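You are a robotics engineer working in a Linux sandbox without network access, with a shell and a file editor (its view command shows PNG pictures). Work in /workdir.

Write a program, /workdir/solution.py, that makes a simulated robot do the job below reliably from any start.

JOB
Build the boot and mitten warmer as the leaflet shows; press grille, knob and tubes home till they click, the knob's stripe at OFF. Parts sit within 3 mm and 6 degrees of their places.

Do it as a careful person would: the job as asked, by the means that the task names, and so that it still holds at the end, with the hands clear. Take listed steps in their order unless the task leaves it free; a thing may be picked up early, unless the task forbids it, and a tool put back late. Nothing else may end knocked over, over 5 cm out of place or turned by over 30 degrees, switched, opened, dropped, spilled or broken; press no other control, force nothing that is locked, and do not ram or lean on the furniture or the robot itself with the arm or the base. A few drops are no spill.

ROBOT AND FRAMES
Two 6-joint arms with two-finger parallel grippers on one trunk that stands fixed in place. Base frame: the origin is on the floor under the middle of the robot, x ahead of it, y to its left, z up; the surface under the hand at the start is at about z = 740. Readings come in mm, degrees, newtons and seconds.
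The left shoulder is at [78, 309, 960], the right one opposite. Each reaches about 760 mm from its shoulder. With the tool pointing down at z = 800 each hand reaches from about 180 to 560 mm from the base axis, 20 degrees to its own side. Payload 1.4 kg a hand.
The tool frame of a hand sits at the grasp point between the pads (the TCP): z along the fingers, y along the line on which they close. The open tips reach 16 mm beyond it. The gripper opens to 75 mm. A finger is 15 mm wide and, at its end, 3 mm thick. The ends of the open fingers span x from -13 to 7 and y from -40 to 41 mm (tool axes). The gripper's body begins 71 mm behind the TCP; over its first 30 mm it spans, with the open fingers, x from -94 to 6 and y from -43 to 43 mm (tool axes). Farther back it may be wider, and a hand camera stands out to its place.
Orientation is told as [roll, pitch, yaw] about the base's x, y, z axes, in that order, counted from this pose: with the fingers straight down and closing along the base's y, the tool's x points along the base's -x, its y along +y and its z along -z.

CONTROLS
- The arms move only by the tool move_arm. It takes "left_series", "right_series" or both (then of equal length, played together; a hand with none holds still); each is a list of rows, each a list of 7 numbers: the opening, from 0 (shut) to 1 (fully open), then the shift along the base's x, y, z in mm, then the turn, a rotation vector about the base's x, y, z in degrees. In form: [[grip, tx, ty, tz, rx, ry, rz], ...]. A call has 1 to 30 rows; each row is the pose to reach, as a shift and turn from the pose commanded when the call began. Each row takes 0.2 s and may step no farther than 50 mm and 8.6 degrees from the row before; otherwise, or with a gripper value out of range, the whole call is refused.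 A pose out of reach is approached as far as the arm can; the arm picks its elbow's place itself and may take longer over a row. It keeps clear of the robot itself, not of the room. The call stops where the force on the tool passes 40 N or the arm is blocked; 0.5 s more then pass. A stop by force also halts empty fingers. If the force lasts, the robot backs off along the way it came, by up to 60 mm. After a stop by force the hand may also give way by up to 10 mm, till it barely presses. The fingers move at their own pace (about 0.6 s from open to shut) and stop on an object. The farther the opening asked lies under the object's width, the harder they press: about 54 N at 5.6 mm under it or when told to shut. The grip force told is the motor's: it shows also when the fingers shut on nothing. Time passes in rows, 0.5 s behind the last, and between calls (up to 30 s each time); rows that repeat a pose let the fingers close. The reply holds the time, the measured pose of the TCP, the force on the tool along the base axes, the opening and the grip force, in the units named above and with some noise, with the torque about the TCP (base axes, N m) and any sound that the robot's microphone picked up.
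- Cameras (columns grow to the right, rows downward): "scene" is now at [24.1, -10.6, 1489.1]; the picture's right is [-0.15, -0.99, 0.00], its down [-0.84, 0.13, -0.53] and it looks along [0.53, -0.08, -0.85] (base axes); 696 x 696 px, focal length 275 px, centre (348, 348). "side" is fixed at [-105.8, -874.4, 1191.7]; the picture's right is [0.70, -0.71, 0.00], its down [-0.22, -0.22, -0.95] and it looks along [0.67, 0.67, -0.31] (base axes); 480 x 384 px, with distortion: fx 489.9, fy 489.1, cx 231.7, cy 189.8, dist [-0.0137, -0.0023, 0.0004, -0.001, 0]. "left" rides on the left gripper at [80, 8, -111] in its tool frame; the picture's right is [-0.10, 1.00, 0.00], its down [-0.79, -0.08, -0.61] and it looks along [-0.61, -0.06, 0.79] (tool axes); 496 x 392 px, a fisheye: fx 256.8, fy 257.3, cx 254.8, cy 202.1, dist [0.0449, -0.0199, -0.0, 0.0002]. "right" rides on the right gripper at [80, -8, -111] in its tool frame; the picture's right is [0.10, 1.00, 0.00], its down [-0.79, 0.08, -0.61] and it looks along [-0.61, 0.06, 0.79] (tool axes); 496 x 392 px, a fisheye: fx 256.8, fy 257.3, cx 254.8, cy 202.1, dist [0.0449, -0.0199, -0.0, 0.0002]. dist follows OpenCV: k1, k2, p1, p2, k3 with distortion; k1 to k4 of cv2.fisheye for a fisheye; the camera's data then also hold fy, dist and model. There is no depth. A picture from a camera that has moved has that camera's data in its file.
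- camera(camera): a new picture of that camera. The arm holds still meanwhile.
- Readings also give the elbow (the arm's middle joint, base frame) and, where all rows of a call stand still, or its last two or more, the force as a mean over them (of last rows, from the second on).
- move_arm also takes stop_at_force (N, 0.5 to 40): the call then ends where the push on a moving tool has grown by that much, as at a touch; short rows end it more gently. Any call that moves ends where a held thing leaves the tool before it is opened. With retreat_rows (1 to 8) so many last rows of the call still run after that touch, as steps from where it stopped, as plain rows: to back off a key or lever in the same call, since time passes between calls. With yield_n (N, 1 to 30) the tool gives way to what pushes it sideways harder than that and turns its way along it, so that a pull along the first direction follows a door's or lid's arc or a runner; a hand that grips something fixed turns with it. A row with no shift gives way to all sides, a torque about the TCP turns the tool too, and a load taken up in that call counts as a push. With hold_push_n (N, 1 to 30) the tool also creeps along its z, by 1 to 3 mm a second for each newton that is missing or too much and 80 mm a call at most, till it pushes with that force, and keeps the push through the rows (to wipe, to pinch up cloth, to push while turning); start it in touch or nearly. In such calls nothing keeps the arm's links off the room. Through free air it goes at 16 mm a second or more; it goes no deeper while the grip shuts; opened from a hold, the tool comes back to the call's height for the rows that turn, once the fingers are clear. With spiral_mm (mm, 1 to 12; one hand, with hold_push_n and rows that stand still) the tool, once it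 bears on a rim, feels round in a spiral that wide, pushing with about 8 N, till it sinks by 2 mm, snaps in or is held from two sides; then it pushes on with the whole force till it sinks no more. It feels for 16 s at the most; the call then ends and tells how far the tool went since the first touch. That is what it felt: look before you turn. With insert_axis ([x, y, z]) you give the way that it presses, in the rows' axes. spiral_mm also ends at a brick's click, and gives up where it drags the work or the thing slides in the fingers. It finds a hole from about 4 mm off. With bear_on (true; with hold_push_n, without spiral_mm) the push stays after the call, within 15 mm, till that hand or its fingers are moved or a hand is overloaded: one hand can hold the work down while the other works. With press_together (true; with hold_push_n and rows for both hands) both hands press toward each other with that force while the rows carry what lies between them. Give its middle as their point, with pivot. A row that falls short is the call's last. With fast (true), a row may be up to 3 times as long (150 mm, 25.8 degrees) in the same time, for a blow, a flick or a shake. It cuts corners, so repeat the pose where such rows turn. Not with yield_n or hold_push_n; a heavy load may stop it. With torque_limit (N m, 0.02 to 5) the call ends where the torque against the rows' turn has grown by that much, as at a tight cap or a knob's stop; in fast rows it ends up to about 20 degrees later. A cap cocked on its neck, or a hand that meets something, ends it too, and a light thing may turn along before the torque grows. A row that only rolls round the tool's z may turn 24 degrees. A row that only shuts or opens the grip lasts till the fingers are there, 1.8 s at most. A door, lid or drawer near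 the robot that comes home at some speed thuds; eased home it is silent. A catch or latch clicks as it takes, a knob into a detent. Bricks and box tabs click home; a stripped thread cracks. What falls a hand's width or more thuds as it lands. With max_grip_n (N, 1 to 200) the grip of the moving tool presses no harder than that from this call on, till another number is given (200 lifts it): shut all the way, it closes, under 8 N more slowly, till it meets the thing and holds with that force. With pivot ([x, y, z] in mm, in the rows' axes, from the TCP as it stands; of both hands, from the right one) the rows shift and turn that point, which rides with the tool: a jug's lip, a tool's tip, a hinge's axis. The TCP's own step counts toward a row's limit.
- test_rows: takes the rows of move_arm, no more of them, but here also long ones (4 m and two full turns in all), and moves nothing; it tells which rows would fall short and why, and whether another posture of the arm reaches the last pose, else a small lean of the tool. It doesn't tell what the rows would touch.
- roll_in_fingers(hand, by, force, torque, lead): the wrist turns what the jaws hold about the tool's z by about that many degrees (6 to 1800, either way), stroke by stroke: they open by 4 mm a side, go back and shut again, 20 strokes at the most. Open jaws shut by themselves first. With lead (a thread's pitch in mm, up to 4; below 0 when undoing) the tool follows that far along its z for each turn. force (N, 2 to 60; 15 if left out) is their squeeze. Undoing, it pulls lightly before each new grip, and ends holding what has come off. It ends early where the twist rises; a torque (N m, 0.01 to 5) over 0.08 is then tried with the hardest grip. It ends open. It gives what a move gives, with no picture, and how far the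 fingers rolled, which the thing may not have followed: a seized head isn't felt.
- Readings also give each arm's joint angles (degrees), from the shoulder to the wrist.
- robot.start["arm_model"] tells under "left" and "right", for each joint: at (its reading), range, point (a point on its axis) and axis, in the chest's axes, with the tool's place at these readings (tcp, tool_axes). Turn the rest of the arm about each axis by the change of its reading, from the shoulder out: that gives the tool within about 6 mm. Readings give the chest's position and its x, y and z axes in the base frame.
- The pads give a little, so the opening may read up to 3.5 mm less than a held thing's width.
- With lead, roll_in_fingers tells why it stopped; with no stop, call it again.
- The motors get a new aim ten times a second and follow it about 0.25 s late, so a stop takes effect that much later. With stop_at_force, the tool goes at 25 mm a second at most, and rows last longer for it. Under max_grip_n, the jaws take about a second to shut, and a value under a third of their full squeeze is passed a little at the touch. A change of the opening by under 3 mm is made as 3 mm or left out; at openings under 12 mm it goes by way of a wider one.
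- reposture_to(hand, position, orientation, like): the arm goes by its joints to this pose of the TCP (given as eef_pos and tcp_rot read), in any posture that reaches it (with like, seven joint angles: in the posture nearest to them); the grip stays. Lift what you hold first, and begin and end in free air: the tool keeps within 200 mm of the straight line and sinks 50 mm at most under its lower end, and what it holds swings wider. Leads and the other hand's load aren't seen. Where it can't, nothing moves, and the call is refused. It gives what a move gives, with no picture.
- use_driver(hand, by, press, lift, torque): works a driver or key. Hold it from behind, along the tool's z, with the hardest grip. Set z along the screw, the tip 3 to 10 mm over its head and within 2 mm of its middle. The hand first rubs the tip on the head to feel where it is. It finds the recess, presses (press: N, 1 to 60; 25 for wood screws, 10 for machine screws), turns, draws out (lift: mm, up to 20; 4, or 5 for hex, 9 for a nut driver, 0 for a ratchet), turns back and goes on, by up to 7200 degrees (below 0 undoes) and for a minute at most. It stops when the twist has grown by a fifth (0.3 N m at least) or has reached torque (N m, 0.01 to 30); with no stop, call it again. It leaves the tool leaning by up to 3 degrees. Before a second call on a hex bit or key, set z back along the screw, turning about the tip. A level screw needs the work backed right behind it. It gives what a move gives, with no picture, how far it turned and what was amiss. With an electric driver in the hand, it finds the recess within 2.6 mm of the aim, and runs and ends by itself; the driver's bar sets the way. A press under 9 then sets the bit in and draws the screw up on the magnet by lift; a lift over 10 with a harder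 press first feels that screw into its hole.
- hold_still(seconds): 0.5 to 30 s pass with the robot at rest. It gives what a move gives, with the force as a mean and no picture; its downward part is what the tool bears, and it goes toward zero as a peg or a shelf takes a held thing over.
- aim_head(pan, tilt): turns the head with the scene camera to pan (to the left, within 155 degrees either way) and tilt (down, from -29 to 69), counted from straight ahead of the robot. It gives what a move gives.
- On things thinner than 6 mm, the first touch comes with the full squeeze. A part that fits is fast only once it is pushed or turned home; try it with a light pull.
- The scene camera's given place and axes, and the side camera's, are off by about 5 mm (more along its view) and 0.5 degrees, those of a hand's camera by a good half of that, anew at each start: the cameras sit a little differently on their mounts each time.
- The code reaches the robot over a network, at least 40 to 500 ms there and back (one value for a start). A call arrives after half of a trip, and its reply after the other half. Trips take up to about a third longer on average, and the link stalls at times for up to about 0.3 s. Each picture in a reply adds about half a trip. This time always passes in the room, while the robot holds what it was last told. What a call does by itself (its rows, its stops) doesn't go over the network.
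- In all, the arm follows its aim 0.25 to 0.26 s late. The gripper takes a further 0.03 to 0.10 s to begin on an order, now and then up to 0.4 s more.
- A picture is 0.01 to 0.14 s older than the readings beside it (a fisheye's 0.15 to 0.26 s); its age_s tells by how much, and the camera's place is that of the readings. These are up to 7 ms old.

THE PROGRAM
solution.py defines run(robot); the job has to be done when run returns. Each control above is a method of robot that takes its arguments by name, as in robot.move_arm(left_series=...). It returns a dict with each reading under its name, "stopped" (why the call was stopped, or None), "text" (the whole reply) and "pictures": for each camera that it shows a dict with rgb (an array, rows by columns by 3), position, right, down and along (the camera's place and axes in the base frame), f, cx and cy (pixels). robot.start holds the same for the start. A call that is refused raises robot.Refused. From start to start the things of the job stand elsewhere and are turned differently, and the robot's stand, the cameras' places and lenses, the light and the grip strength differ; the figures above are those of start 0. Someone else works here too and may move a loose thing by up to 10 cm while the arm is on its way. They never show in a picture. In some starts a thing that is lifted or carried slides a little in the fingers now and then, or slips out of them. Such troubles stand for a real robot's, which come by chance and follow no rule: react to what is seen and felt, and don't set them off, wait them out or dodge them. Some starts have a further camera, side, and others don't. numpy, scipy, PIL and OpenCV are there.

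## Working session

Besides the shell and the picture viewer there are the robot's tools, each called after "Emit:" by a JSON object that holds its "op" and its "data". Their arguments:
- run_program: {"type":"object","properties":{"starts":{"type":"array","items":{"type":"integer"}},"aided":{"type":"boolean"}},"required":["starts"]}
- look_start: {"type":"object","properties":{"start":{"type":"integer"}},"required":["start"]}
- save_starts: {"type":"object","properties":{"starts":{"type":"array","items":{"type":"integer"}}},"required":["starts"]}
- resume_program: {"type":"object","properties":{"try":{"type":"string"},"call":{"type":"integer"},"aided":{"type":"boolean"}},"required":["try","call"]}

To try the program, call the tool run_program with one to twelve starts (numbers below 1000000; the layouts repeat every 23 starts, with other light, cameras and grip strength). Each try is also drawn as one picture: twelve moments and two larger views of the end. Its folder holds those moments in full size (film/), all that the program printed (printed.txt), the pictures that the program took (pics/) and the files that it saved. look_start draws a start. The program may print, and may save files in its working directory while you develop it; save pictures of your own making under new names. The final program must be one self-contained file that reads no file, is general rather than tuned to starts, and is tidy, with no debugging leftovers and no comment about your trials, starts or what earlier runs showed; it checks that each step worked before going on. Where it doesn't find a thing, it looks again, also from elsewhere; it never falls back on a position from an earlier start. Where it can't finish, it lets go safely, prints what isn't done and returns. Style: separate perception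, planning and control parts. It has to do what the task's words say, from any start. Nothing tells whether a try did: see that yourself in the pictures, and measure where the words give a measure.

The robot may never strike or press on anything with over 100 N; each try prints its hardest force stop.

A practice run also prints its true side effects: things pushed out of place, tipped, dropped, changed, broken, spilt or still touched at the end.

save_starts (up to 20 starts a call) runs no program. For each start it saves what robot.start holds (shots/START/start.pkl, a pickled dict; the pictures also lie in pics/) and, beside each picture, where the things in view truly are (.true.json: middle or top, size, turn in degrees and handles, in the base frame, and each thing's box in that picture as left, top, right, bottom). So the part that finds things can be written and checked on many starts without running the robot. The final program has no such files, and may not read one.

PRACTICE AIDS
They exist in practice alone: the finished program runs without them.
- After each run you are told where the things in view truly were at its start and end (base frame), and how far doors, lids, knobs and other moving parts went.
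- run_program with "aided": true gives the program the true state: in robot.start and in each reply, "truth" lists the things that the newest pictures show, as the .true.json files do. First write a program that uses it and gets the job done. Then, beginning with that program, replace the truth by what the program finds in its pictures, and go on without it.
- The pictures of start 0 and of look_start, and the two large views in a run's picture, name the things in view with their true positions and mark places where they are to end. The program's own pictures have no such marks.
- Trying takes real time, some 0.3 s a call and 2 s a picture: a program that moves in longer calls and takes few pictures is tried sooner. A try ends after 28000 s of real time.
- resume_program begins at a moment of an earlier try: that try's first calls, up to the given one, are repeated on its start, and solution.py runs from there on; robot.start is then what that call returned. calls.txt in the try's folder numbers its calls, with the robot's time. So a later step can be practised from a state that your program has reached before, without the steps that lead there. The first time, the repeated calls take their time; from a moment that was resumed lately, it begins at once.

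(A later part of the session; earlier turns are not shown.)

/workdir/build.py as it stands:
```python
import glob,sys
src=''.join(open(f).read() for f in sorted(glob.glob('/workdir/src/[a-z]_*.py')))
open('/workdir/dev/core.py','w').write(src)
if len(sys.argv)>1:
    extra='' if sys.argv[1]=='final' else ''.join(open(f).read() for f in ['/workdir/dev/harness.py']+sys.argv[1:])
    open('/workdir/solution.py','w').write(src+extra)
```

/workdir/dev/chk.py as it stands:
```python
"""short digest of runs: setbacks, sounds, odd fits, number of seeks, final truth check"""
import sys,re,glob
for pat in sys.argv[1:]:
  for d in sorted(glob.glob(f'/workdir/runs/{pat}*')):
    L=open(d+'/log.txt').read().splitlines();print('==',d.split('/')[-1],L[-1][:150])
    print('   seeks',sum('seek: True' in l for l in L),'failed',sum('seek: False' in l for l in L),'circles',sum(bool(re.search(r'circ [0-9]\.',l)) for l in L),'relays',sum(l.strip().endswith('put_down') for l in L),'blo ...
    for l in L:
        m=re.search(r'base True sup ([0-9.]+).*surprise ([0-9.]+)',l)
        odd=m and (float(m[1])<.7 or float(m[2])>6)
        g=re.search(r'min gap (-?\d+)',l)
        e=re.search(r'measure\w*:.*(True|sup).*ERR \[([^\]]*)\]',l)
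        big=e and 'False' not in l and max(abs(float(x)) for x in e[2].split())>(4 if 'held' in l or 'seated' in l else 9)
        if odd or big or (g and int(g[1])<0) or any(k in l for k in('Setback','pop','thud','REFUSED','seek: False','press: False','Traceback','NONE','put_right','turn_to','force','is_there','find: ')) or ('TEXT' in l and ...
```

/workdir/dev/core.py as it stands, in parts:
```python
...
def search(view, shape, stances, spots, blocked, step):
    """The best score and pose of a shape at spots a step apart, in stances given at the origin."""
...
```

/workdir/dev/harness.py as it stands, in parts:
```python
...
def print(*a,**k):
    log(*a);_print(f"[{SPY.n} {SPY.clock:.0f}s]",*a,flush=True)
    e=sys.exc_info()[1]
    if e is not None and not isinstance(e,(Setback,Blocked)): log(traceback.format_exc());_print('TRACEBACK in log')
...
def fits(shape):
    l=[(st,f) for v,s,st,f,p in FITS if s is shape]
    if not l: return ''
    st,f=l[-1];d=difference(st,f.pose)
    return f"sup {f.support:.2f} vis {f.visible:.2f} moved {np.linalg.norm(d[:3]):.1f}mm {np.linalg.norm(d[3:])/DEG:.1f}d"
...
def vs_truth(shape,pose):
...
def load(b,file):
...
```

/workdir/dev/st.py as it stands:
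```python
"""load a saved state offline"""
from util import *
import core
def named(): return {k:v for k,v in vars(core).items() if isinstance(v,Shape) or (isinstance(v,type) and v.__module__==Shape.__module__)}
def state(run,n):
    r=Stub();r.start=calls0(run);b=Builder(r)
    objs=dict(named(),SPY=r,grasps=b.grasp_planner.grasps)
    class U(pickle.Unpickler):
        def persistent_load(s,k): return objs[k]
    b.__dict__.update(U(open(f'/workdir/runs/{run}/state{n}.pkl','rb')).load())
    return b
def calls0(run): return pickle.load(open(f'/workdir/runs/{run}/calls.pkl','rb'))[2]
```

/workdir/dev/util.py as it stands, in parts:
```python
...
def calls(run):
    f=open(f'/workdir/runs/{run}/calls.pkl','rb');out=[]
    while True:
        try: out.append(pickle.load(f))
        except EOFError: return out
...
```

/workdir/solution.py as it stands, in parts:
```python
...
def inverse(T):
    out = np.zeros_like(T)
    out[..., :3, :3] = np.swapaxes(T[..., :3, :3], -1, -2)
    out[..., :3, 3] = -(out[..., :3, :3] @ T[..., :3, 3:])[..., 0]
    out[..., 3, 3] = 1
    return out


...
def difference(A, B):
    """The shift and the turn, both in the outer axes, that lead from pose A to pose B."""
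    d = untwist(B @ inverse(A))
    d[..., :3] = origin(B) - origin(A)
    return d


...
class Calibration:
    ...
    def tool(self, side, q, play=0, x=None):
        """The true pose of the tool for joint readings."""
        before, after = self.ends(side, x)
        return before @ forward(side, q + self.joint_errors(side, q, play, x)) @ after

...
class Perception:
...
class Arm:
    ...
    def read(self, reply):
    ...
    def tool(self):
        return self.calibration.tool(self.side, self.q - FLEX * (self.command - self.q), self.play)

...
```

```bash
cd /workdir/dev; cat util.py st.py | head -60; head -40 redo.py; grep -n "def fit_near_or_far" -B2 -A22 ../src/e_vision.py; grep -n "def fit_widely" -A22 ../src/e_vision.py; grep -n "^def fit_pose" -A62 ../src/e_vision.py
```

```text
import sys,os,pickle,json,glob,time
sys.path.insert(0,'/workdir/dev')
from core import *
np.set_printoptions(precision=2,suppress=True,linewidth=220)
def truth(i):
    th={}
    for f in glob.glob(f'/workdir/shots/{i}/pics/*.true.json'):
        for t in json.load(open(f))['things']: th[(t['name'],tuple(t['centre']))]=t
    return list(th.values())
def tpose(t):
    T=shift(t['centre'])@turn(2,t['yaw']*DEG)
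    return T@turn(0,t["tilt"]*DEG) if t['tilt'] else T
def told(c):
    T=shift(c['position']);T[:3,:3]=Rotation.from_matrix(np.array([c['right'],c['down'],c['along']]).T).as_matrix();return T
def rq(r,side): return np.radians(np.array(r[side+'_joint angles'])[[0,1,3,4,5,6]])
def start(i): return pickle.load(open(f'/workdir/shots/{i}/start.pkl','rb'))
def oldlog(f):
    log=pickle.load(open(f,'rb'));last=None;out=[];prev=None
    for kind,side,p,R,r in log:
        if kind in('move','start'): prev=last;last=r
        else: out.append((side,r['pictures'][side],last,prev))
    return out
def canvas(view,S=2,gamma=.75):
    im=(255*(np.clip(view.rgb,0,255)/255.)**gamma).astype(np.uint8)[:,:,::-1].copy()
    return cv2.resize(im,None,fx=S,fy=S,interpolation=cv2.INTER_CUBIC)
def dots(im,view,P,col,S=2,r=0):
    for u in view.pixels(P):
        if abs(u).max()<3000: cv2.circle(im,tuple(int(v) for v in np.round((u+.5)*S-.5)),r,col,-1)
def tile(ims,cols,out):
    h=max(i.shape[0] for i in ims);w=max(i.shape[1] for i in ims)
    S=np.zeros((h*((len(ims)+cols-1)//cols),w*cols,3),np.uint8)
    for k,i in enumerate(ims): S[k//cols*h:k//cols*h+i.shape[0],k%cols*w:k%cols*w+i.shape[1]]=i
    cv2.imwrite(out,S)
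SH={'fan impeller':IMPELLER,'fan grille':GRILLE,'timer knob':KNOB,'charcoal cartridge':CARTRIDGE,'short air tube':SHORT_TUBE,'long air tube':LONG_TUBE,'mitten nozzle':MITTEN,'boot nozzle':BOOT,'blower base':BASE,'tube board':TUBE_BOARD,'nozzle rack':NOZZLE_RACK}
def tshape(t):
    s=SH[t['name']];T=tpose(t)
    if isinstance(s,Block): T[2,3]=s.top
    return s,T
def calls(run):
    f=open(f'/workdir/runs/{run}/calls.pkl','rb');out=[]
    while True:
        try: out.append(pickle.load(f))
        except EOFError: return out
class Stub:
    def camera(s,camera): return s.reply
    def hold_still(s,seconds): return s.still
def replay(run,until=10**9):
    """yields n, builder, camera name, view for all pictures of a run (base and calibration only)"""
    C=calls(run);r=Stub();r.start=C[0][2];b=Builder(r)
    for n,(name,kw,rep) in enumerate(C[1:until],1):
        if name=='camera':
            r.reply=rep;v=b.eyes.look(kw['camera']);yield n,b,kw['camera'],v
        else:
            for s in MIRROR:
                if s+'_series' in kw: b.arms[s].read(rep);b.arms[s].command=b.arms[s].q
def crop(v,P,half,S=6):
    u=v.pixels(np.array(P,float));x,y=int(u[0]),int(u[1])
    return lambda im: cv2.copyMakeBorder(im,half*S,half*S,half*S,half*S,0)[y*S:(y+2*half)*S,x*S:(x+2*half)*S][::-1,::-1]
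"""load a saved state offline"""
from util import *
import sys,os,pickle,io,contextlib
import numpy as np
run=sys.argv[1];src=open(f'/workdir/runs/{run}/solution.py').read()
f=open(f'/workdir/runs/{run}/calls.pkl','rb');C=[]
while True:
    try: C.append(pickle.load(f))
    except EOFError: break
class Done(BaseException): pass
class R:
    start=C[0][2];Refused=ValueError;n=0
    def __getattr__(s,name):
        def call(**kw):
            R.n+=1
            if R.n>=len(C) or C[R.n][0]!=name: raise Done
            return C[R.n][2]
        return call
import types
m=types.ModuleType('sol');sys.modules['sol']=m;os.chdir('/tmp/redo');exec(compile(src,'sol','exec'),m.__dict__)
m.flush=lambda *a:m.FITS.clear();out=[]
def vd(v):
    d=dict(v.__dict__);d['likenesses']={};d['rgb']=d['rgb'].astype(np.float16);d['tones']=None;d['hidden']=d['hidden'].astype(np.uint8);d['rims']=d['rims'].astype(np.uint8) if 'rims' in d else 0*d['hidden'];return d
_b=m.View.balance
def bal(s,c): s.tc=c;_b(s,c)
m.View.balance=bal
def sol(p,part): return [(s.pose,tuple(s.half)) for s in p.world.solids([part])]
P=m.Perception;h,me,se=P.measure_held,P.measure,P.measure_seated
def held(s,v,part,tool,grasp): out.append(('held',R.n,part.shape.name,vd(v),tool@m.inverse(grasp),tool));return h(s,v,part,tool,grasp)
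def meas(s,v,part): out.append(('loose',R.n,part.shape.name,vd(v[-1]),part.pose.copy(),sol(s,part)));return me(s,v,part)
def seat(s,v,part): out.append(('seated',R.n,part.shape.name,vd(v),part.pose.copy(),sol(s,part)));return se(s,v,part)
P.measure_held,P.measure,P.measure_seated=held,meas,seat
try:
    with contextlib.redirect_stdout(io.StringIO()): m.run(R())
except Done: pass
pickle.dump(out,open(f'/workdir/cases/{run}.pkl','wb'));print(run,R.n,len(C),len(out))
269-
270-
271:def fit_near_or_far(view, shape, pose, near, far, solids=()):
272-    """Fits within a tight prior, unless a wide one allows a clearly better fit."""
273-    fit = fit_pose([view], shape, pose, near, solids, (5, 3, 2, 2))
274-    if fit.support < 0.75:
275-        wide = fit_widely([view], shape, pose, far, solids)
276-        if wide.support > fit.support + 0.15:
277-            return wide
278-    return fit
279-
280-
281-def silhouette(pixels, size, blur):
282-    """An image of the hull of some pixels, blurred as the camera would."""
283-    fine = np.zeros(size[::-1] * 6, np.uint8)
284-    cv2.fillConvexPoly(fine, cv2.convexHull(np.int32(16 * (6 * pixels + 2.5))), 1, cv2.LINE_8, 4)
285-    image = cv2.resize(np.float32(fine), tuple(size), interpolation=cv2.INTER_AREA)
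286-    return cv2.GaussianBlur(image, (0, 0), blur)
287-
288-
289-def measure_chamfer(view, end):
290-    """How chamfered a tube's end is, from -0.5 for square to 0.5 for a foot, and its variance.
291-
292-    The tube, which is less warm in colour than the wood behind it, runs along the pose's z.
293-    """
249:def fit_widely(views, shape, start, prior, solids=()):
250-    """Like `fit_pose`, from the most promising of many poses that the prior allows."""
251-    random = np.random.default_rng(0)
252-    values, vectors = np.linalg.eigh(prior)
253-    scale = (vectors * np.sqrt(values.clip(0))).T
254-    draws, starts = np.zeros((1, 6)), [start]
255-    for scatter, count in ((1.2, 2400), (0.3, 1200), (0.1, 600)):
256-        draws = np.resize(draws, (count, 6)) + scatter * random.normal(size=(count, 6))
257-        scores = sum(edge_scores(view, shape, start, draws @ scale, solids) for view in views)
258-        draws = draws[np.argsort(-scores)[:count // 30]]
259-        starts += list(displaced(start, draws[:2] @ scale))
260-    fits = [fit_pose(views, shape, pose, prior, solids, (3, 2, 2), expected=start)
261-            for pose in starts]
262-    trust = np.linalg.inv(prior + variances(0.5, 0.5))
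263-
264-    def merit(fit):
265-        change = difference(start, fit.pose)
266-        return fit.support - 0.008 * change @ trust @ change
267-
268-    return max(fits, key=merit)
269-
270-
271-def fit_near_or_far(view, shape, pose, near, far, solids=()):
204:def fit_pose(views, shape, start, prior, solids=(), reaches=(6, 4, 2, 2), contrast=None,
205-             expected=None):
206-    """Fits a shape's outline to the edges in some views.
207-
208-    `prior` is the covariance of its pose about the expected one, by default about the start.
209-    """
210-    pose, expected = start, start if expected is None else expected
211-    trust = np.diag(np.full(7, EDGE_BIAS ** -2))
212-    trust[:6, :6] = np.linalg.inv(prior + variances(1e-3, 1e-4))
213-    for reach in reaches:
214-        slopes, offsets, shown, visible = [], [], 0, 0
215-        for view in views:
216-            points, pixels, normals, share = view.trace(shape, pose, solids)
217-            shown, visible = shown + len(points), visible + share / len(views)
218-            offset, clear = find_edges(view, pixels, normals, reach,
219-                                       SHADES.get(shape.colour, shape.colour) if contrast is None
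220-                                       else contrast)
221-            moved = view.pixels(points[:, None] + 0.1 * np.eye(3)) - pixels[:, None]
222-            slope = (moved * normals[:, None]).sum(-1) / 0.1
223-            turning = np.cross(points - origin(pose), slope)
224-            slopes.append(np.c_[slope, turning, np.ones(len(slope))][clear])
225-            offsets.append(offset[clear])
226-        slopes, offsets = np.concatenate(slopes), np.concatenate(offsets)
227-        step, pull = np.zeros(7), trust[:, :6] @ difference(pose, expected)
228-        for scale in reach * np.array([1, 0.5, 0.3, 0.2, 0.2]):
229-            weights = 1 / (1 + ((offsets - slopes @ step) / scale) ** 2) / 0.7 ** 2
230-            information = slopes.T @ (weights[:, None] * slopes) + trust
231-            step = np.linalg.solve(information, slopes.T @ (weights * offsets) + pull)
232-        pose = displaced(pose, step[:6])
233-    support = (np.abs(offsets - slopes @ step) < 0.9).sum() / max(shown, 1)
234-    return Fit(pose, np.linalg.inv(information)[:6, :6], support, visible)
235-
236-
237-def edge_scores(view, shape, pose, changes, solids):
238-    """How well a shape's contours lie on edges after each of many small changes to its pose."""
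239-    points, _, normals, _ = view.trace(shape, pose, solids)
240-    pixels = view.pixels(apply(displaced(pose, changes) @ inverse(pose), points[::2]))
241-    inner, outer = pixels - 1.7 * normals[::2], pixels + 1.7 * normals[::2]
242-    a, b = view.sample(view.rgb, inner), view.sample(view.rgb, outer)
243-    steps = np.minimum(np.linalg.norm(a - b, axis=-1) / (0.1 * (a + b).mean(-1) + 16), 1)
244-    like = view.likeness(SHADES.get(shape.colour, shape.colour))
245-    steps *= 0.7 + 0.3 * (view.sample(like, inner) - view.sample(like, outer))
246-    return (steps * (1 - view.sample(np.maximum(view.hidden, view.rims), pixels))).sum(1)
247-
248-
249-def fit_widely(views, shape, start, prior, solids=()):
250-    """Like `fit_pose`, from the most promising of many poses that the prior allows."""
251-    random = np.random.default_rng(0)
252-    values, vectors = np.linalg.eigh(prior)
253-    scale = (vectors * np.sqrt(values.clip(0))).T
254-    draws, starts = np.zeros((1, 6)), [start]
255-    for scatter, count in ((1.2, 2400), (0.3, 1200), (0.1, 600)):
256-        draws = np.resize(draws, (count, 6)) + scatter * random.normal(size=(count, 6))
257-        scores = sum(edge_scores(view, shape, start, draws @ scale, solids) for view in views)
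258-        draws = draws[np.argsort(-scores)[:count // 30]]
259-        starts += list(displaced(start, draws[:2] @ scale))
260-    fits = [fit_pose(views, shape, pose, prior, solids, (3, 2, 2), expected=start)
261-            for pose in starts]
262-    trust = np.linalg.inv(prior + variances(0.5, 0.5))
263-
264-    def merit(fit):
265-        change = difference(start, fit.pose)
266-        return fit.support - 0.008 * change @ trust @ change
```

```bash
cd /workdir/dev; python chk.py 054 | cut -c1-170 | head -90
```

```text
== 054_start801 [440   828] UNDONE [] real 1464s cpu 84s pics 106
   seeks 13 failed 1 circles 6 relays 2 blocked 0
   [375   712]   seek: False 
== 054_start802 [432   960] UNDONE [] real 1598s cpu 96s pics 101
   seeks 13 failed 2 circles 6 relays 1 blocked 0
   [302   660]   seek: False 
   [363   816]   seek: False 
== 054_start803 [439  1048] UNDONE [] real 1669s cpu 75s pics 106
   seeks 13 failed 0 circles 2 relays 2 blocked 0
   [125   300]  measure_held: sup 0.99 vis 0.62 moved 0.7mm 1.3d at [-1.1  0.4 26.1] ax 1.3 -0.4 ERR [ 0.1  1.2 -4.2] tilt est 2 true 1 
== 054_start804 [494   925] UNDONE [] real 1582s cpu 70s pics 118
   seeks 13 failed 1 circles 7 relays 2 blocked 0
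   [120   228] put_right 
   [136   255]  turn_to_off 
   [177   329] Setback: the cartridge is not as expected.
   [179   332]   is_there: cartridge False [ 545.8 -392.9  759.2] lean 0 ERR [-30.1  52.2  -0.8] tilt est 0 true 0 
   [179   332]   find: cartridge [ 580.1 -445.1  760. ] lean 0 ERR [ 4.9  0.4 -0. ] tilt est 0 true 0 
   [193   355]  measure_held: sup 0.98 vis 0.70 moved 1.6mm 0.8d at [ 8.   0.3 23.2] ax -24.3 -0.1 ERR [ 8.7 -1.  -1.3] tilt est 1 true 1 
   [214   400]  is_there: short tube False [348.9 272.7 755.8] lean 90 ERR [-19.8  -9.3  -0.2] tilt est 90 true 90 
   [214   400]  find: short tube [362.9 282.7 757.8] lean 90 ERR [-5.9  0.9  1.8] tilt est 90 true 90 
   [306   577]  measure_held: sup 0.90 vis 0.47 moved 1.2mm 0.8d at [-7.2 -0.2 -2.1] ax -29.1 0.1 ERR [ 8.2 -3.6  1.8] tilt est 1 true 1 
   [313   593]   mount: seek: False 
   [337   632]  measure_held: sup 0.94 vis 0.49 moved 0.3mm 0.1d at [-6.1 -0.1 -0.8] ax -35.1 -0.1 ERR [ 5.4 -1.   1.1] tilt est 1 true 0 
   [367   687]  measure_held: sup 0.72 vis 0.56 moved 0.5mm 1.6d at [-47.1   0.2   9.2] ax -94.6 1.1 ERR [-4.4  0.9  2.2] tilt est 89 true 90 
   [371   693]   measure_held: sup 0.78 vis 0.58 moved 1.3mm 1.7d at [-46.4   0.6   8.9] ax -94.7 1.3 ERR [-6.9  0.8  2.3] tilt est 90 true 91 
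   [394   733]  measure_held: sup 0.88 vis 0.74 moved 0.5mm 0.4d at [-0.9  0.4  8.3] ax 35.8 -0.2 ERR [-4.9  1.8  1.2] tilt est 83 true 83 
== 054_start805 [462   936] UNDONE [] real 1711s cpu 82s pics 109
   seeks 13 failed 1 circles 6 relays 2 blocked 0
   [149   283] Setback: the fingers did not close on the cartridge.
   [153   289]   is_there: cartridge False [ 403.2 -192.2  756.5] lean 1 ERR [ 21.2 -77.   -3.5] tilt est 1 true 0 
   [153   289]   find: cartridge [ 381.6 -113.6  760. ] lean 0 ERR [-0.4  1.6 -0. ] tilt est 0 true 0 
   [339   689]   seek: False 
== 054_start806 [566  1140] UNDONE [] real 2077s cpu 95s pics 126
   seeks 13 failed 8 circles 33 relays 4 blocked 0
   [ 21    54]  look: left base True sup 0.60 vis 0.21 moved 3.6mm 1.1d surprise 2.9 
   [ 69   143]   seek: False 
   [ 77   162]   seek: False 
   [ 85   181]   seek: False 
   [ 93   200]   seek: False 
   [102   221]   seek: False 
   [111   242]   seek: False 
   [119   261]   seek: False 
   [128   282]   seek: False 
   [129   284] Setback: the grille does not go in.
   [283   576]  measure_held: sup 0.97 vis 0.64 moved 3.6mm 1.3d at [-35.5  -0.6  25.2] ax -112.7 -0.2 ERR [ 0.6  5.2 -0.4] tilt est 89 true 91 
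   [413   844]  measure_held: sup 0.89 vis 0.50 moved 0.3mm 0.6d at [-4.7  0.1 -1. ] ax -29.6 -0.2 ERR [ 5.4  1.2 -0.7] tilt est 1 true 1 
   [447   909]   measure_held: sup 1.00 vis 0.54 moved 1.1mm 0.8d at [0.5 0.4 9.5] ax 95.3 -0.3 ERR [-7.8  2.6 -0.9] tilt est 89 true 90 
   [466   943]  measure_held: sup 0.87 vis 0.83 moved 0.2mm 0.9d at [ 0.7 -0.1  8.5] ax 42.8 0.1 ERR [-7.2  0.3  1.7] tilt est 90 true 89 
   [495   997]  measure_held: sup 0.94 vis 0.44 moved 0.4mm 0.5d at [0.9 0.  8.3] ax -59.5 0.1 ERR [-4.3  2.8 -0.7] tilt est 90 true 90 
== 054_start807 [453   866] UNDONE [] real 1489s cpu 73s pics 108
   seeks 13 failed 2 circles 9 relays 2 blocked 0
   [ 65   131]   seek: False 
   [157   298]  measure_held: sup 0.94 vis 0.68 moved 1.0mm 0.5d at [ 7.3  0.  23.8] ax -29.3 -0.2 ERR [ 2.8  4.2 -3.1] tilt est 2 true 1 
   [331   643]   seek: False 
== 054_start808 [516  1011] UNDONE [] real 1747s cpu 121s pics 123
   seeks 13 failed 2 circles 9 relays 3 blocked 0
   [122   225] Setback: the cartridge is not as expected.
   [124   228]   is_there: cartridge False [ 346.8 -267.   757.4] lean 0 ERR [-11.5 -77.6  -2.6] tilt est 0 true 0 
   [124   228]   find: cartridge [ 356.7 -189.4  760. ] lean 0 ERR [-0.9 -0.1  0. ] tilt est 0 true 0 
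   [253   488]  TEXT move_arm stopped in row 6 (left hand): the held thing left the tool; the commanded pose is now the measured one None
   [254   489] Setback: stopped in row 6 (left hand): the held thing left the tool; the commanded pose is now the measured one.
   [257   493]   find: short tube [617.9 388.  757.8] lean 91 ERR [-0.8 -4.1  1.8] tilt est 89 true 90 
   [272   522]  measure_held: sup 0.86 vis 0.70 moved 0.6mm 0.8d at [-7.8  0.2 17. ] ax 42.5 0.1 ERR [-2.1 -4.4  0.3] tilt est 89 true 89 
   [385   777]   seek: False 
   [449   891]   seek: False 
== 054_start809 [513   995] UNDONE [] real 1698s cpu 92s pics 120
   seeks 14 failed 1 circles 5 relays 4 blocked 0
   [279   554]   seek: False 
   [473   925]   TEXT move_arm None pop
   [473   925] Setback: the long tube has come loose.
== 054_start810 [438   963] UNDONE [] real 1540s cpu 70s pics 105
   seeks 13 failed 0 circles 2 relays 2 blocked 0
== 054_start811 [493   983] UNDONE [] real 1761s cpu 80s pics 116
   seeks 13 failed 3 circles 12 relays 3 blocked 0
   [176   340]  measure: long tube True sup 0.63 vis 0.41 moved 16.6mm 6.2d [554.4 359.7 753. ] lean 84 ERR [  1.5   1.  -15. ] tilt est 84 true 90 
   [269   528]   measure_held: sup 0.82 vis 0.44 moved 10.2mm 12.1d at [-8.9  0.1 28.3] ax 23.9 -0.0 ERR [-7.  -3.6 -5.7] tilt est 11 true 21 
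   [275   548]   seek: False 
   [363   725]   seek: False 
   [371   744]   seek: False 
== 054_start812 [434   876] UNDONE [] real 1616s cpu 78s pics 96
   seeks 13 failed 0 circles 8 relays 0 blocked 1
   [300   608]  measure_held: sup 0.91 vis 0.44 moved 0.8mm 0.8d at [0.2 0.5 9.3] ax -65.2 0.0 ERR [2.2 7.3 0.8] tilt est 84 true 86 
   [310   634]   TEXT move_arm stopped in row 6 (left hand): the arm was blocked; the commanded pose is now the measured one None
   [326   658]   press_home: press: False 
   [330   661] put_right 
```

```bash
mkdir -p /tmp/redo; cd /workdir/dev; cat > redo2.py <<'E'
import sys,os,pickle,io,contextlib,types
import numpy as np
run=sys.argv[1];src=open(f'/workdir/runs/{run}/solution.py').read()
f=open(f'/workdir/runs/{run}/calls.pkl','rb')
class Done(BaseException): pass
class R:
    start=pickle.load(f)[2];Refused=ValueError;n=0
    def __getattr__(s,name):
        def call(**kw):
            R.n+=1
            try: c=pickle.load(f)
            except EOFError: raise Done
            if c[0]!=name: raise Done
            return c[2]
        return call
os.makedirs(f'/tmp/redo/{run}',exist_ok=True);os.chdir(f'/tmp/redo/{run}')
m=types.ModuleType('sol');sys.modules['sol']=m;exec(compile(src,'sol','exec'),m.__dict__)
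m.flush=lambda *a:m.FITS.clear();m.save=lambda b:None
m.pickle=types.SimpleNamespace(dump=lambda *a:None)
out=[];h=m.Perception.measure_held
def held(s,v,part,tool,grasps):
    r=h(s,v,part,tool,grasps)
    if r is not None:
        sup=m.fits(part.shape)
        d=min(np.abs(m.difference(m.inverse(g),m.inverse(r))[:3]).max() for g in grasps)
        if d>1.5:
            r2=h(s,v,part,tool,[r])
            if r2 is not None:
                out.append(f"{run} {R.n} {part.shape.name} base {v.shows_base} d {d:.1f}\n    {sup} {m.vs_truth(part.shape,tool@m.inverse(r))}\n    {m.fits(part.shape)} {m.vs_truth(part.shape,tool@m.inverse(r2))}")
    return r
m.Perception.measure_held=held
try:
    with contextlib.redirect_stdout(io.StringIO()): m.run(R())
except Done: out.append(f'{run} ended at {R.n}')
print('\n'.join(out))
E
time (ls ../runs | grep -E '^054_' | xargs -P2 -I{} sh -c 'OMP_NUM_THREADS=1 python redo2.py {} > /tmp/redo/{}.txt 2>&1'); cat /tmp/redo/054*.txt | grep -c "^054"; grep -h ended /tmp/redo/054*.txt
```

```text
52
real	6m55.865s
user	12m55.446s
sys	0m5.275s
```

```bash
cd /tmp/redo; python - <<'E'
import glob,re,numpy as np
for f in sorted(glob.glob('054*.txt')):
    L=open(f).read().strip().split('\n')
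    for a,b,c in zip(L[::3],L[1::3],L[2::3]):
        def p(s):
            m=re.search(r'sup ([\d.]+).*ERR \[(.*?)\] tilt est (\d+) true (\S+)',s)
            return (float(m[1]),np.array(m[2].split(),float),m[3],m[4]) if m else None
        x,y=p(b),p(c)
        if x and y and np.abs(x[1]-y[1]).max()>0.45: print(a[9:],'|',x[0],x[1],x[2],'->',y[0],y[1],y[2],'true',y[3])
E
```

```text
802 154 cartridge base True d 1.7 | 0.96 [ 1.6  1.6 -1. ] 1 -> 0.96 [ 2.2  2.3 -1.3] 2 true 1
803 215 short tube base False d 2.3 | 0.88 [ 0.2 -1.7 -0. ] 84 -> 0.79 [-0.5 -1.2 -0. ] 82 true 82
803 348 long tube base False d 4.6 | 0.88 [-2.1 -1.9  0.7] 89 -> 0.88 [-1.3 -1.1  0.5] 89 true 89
805 422 boot nozzle base False d 2.0 | 0.91 [ 0.9 -1.2  0.3] 1 -> 0.95 [ 0.1 -1.3  0.5] 2 true 1
805 426 boot nozzle base False d 2.4 | 0.91 [ 0.9 -1.7  0.4] 2 -> 0.93 [ 0.2 -1.3  0.7] 2 true 3
806 63 grille base True d 2.9 | 0.85 [-1.7 -1.6  2.9] 0 -> 0.87 [-1.3 -1.   1.7] 0 true 1
806 72 grille base True d 2.7 | 0.88 [-1.3 -1.2  2.8] 1 -> 0.86 [-0.9 -0.7  1.7] 0 true 1
806 80 grille base True d 2.6 | 0.93 [-1.1 -1.8  2.8] 1 -> 0.96 [-0.8 -1.2  1.7] 1 true 1
806 88 grille base True d 2.4 | 0.86 [-1.6 -1.5  3.2] 1 -> 0.88 [-1.3 -1.1  2.3] 0 true 2
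806 96 grille base True d 2.6 | 0.85 [-1.1 -1.7  3. ] 0 -> 0.85 [-0.8 -1.1  1.9] 1 true 2
806 105 grille base True d 2.6 | 0.86 [-1.4 -1.5  3.1] 0 -> 0.88 [-1.  -0.8  1.9] 0 true 1
806 114 grille base True d 2.6 | 0.84 [-1.5 -1.8  2.9] 0 -> 0.88 [-1.2 -1.2  1.8] 0 true 1
806 122 grille base True d 2.3 | 0.89 [-1.4 -1.8  3.2] 0 -> 0.9 [-1.1 -1.3  2.3] 0 true 2
806 132 grille base True d 2.7 | 0.94 [-1.3 -1.9  3. ] 1 -> 0.95 [-1.  -1.3  1.8] 2 true 2
806 135 grille base False d 2.7 | 0.89 [-0.7 -0.3  3.5] 1 -> 0.88 [-0.5  0.3  2.4] 0 true 1
806 159 grille base True d 1.6 | 0.97 [-0.9  0.9  0.9] 1 -> 0.97 [-0.9  0.6  0.4] 1 true 1
806 283 short tube base False d 2.7 | 0.97 [ 0.6  5.2 -0.4] 89 -> 0.96 [ 1.2  5.6 -0.8] 89 true 91
806 287 short tube base True d 1.8 | 0.82 [-0.6 -1.9  0.3] 89 -> 0.84 [-0.8 -2.9 -0.2] 90 true 91
809 502 boot nozzle base False d 1.8 | 0.79 [-1.  -0.7  0.6] 2 -> 0.89 [-1.3 -1.2  0.8] 2 true 2
811 269 short tube base True d 10.2 | 0.82 [-7.  -3.6 -5.7] 11 -> 0.59 [-5.4 -4.1 -4.2] 13 true 21
812 159 cartridge base False d 2.1 | 0.84 [ 4.   2.5 -0.2] 1 -> 0.86 [3.5 2.3 0.1] 1 true 1
```

```bash
cd /workdir; python build.py final; cmp solution.py dev/solution_052.py && cmp solution.py runs/053_start735/solution.py && echo same
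```

```text
same
```

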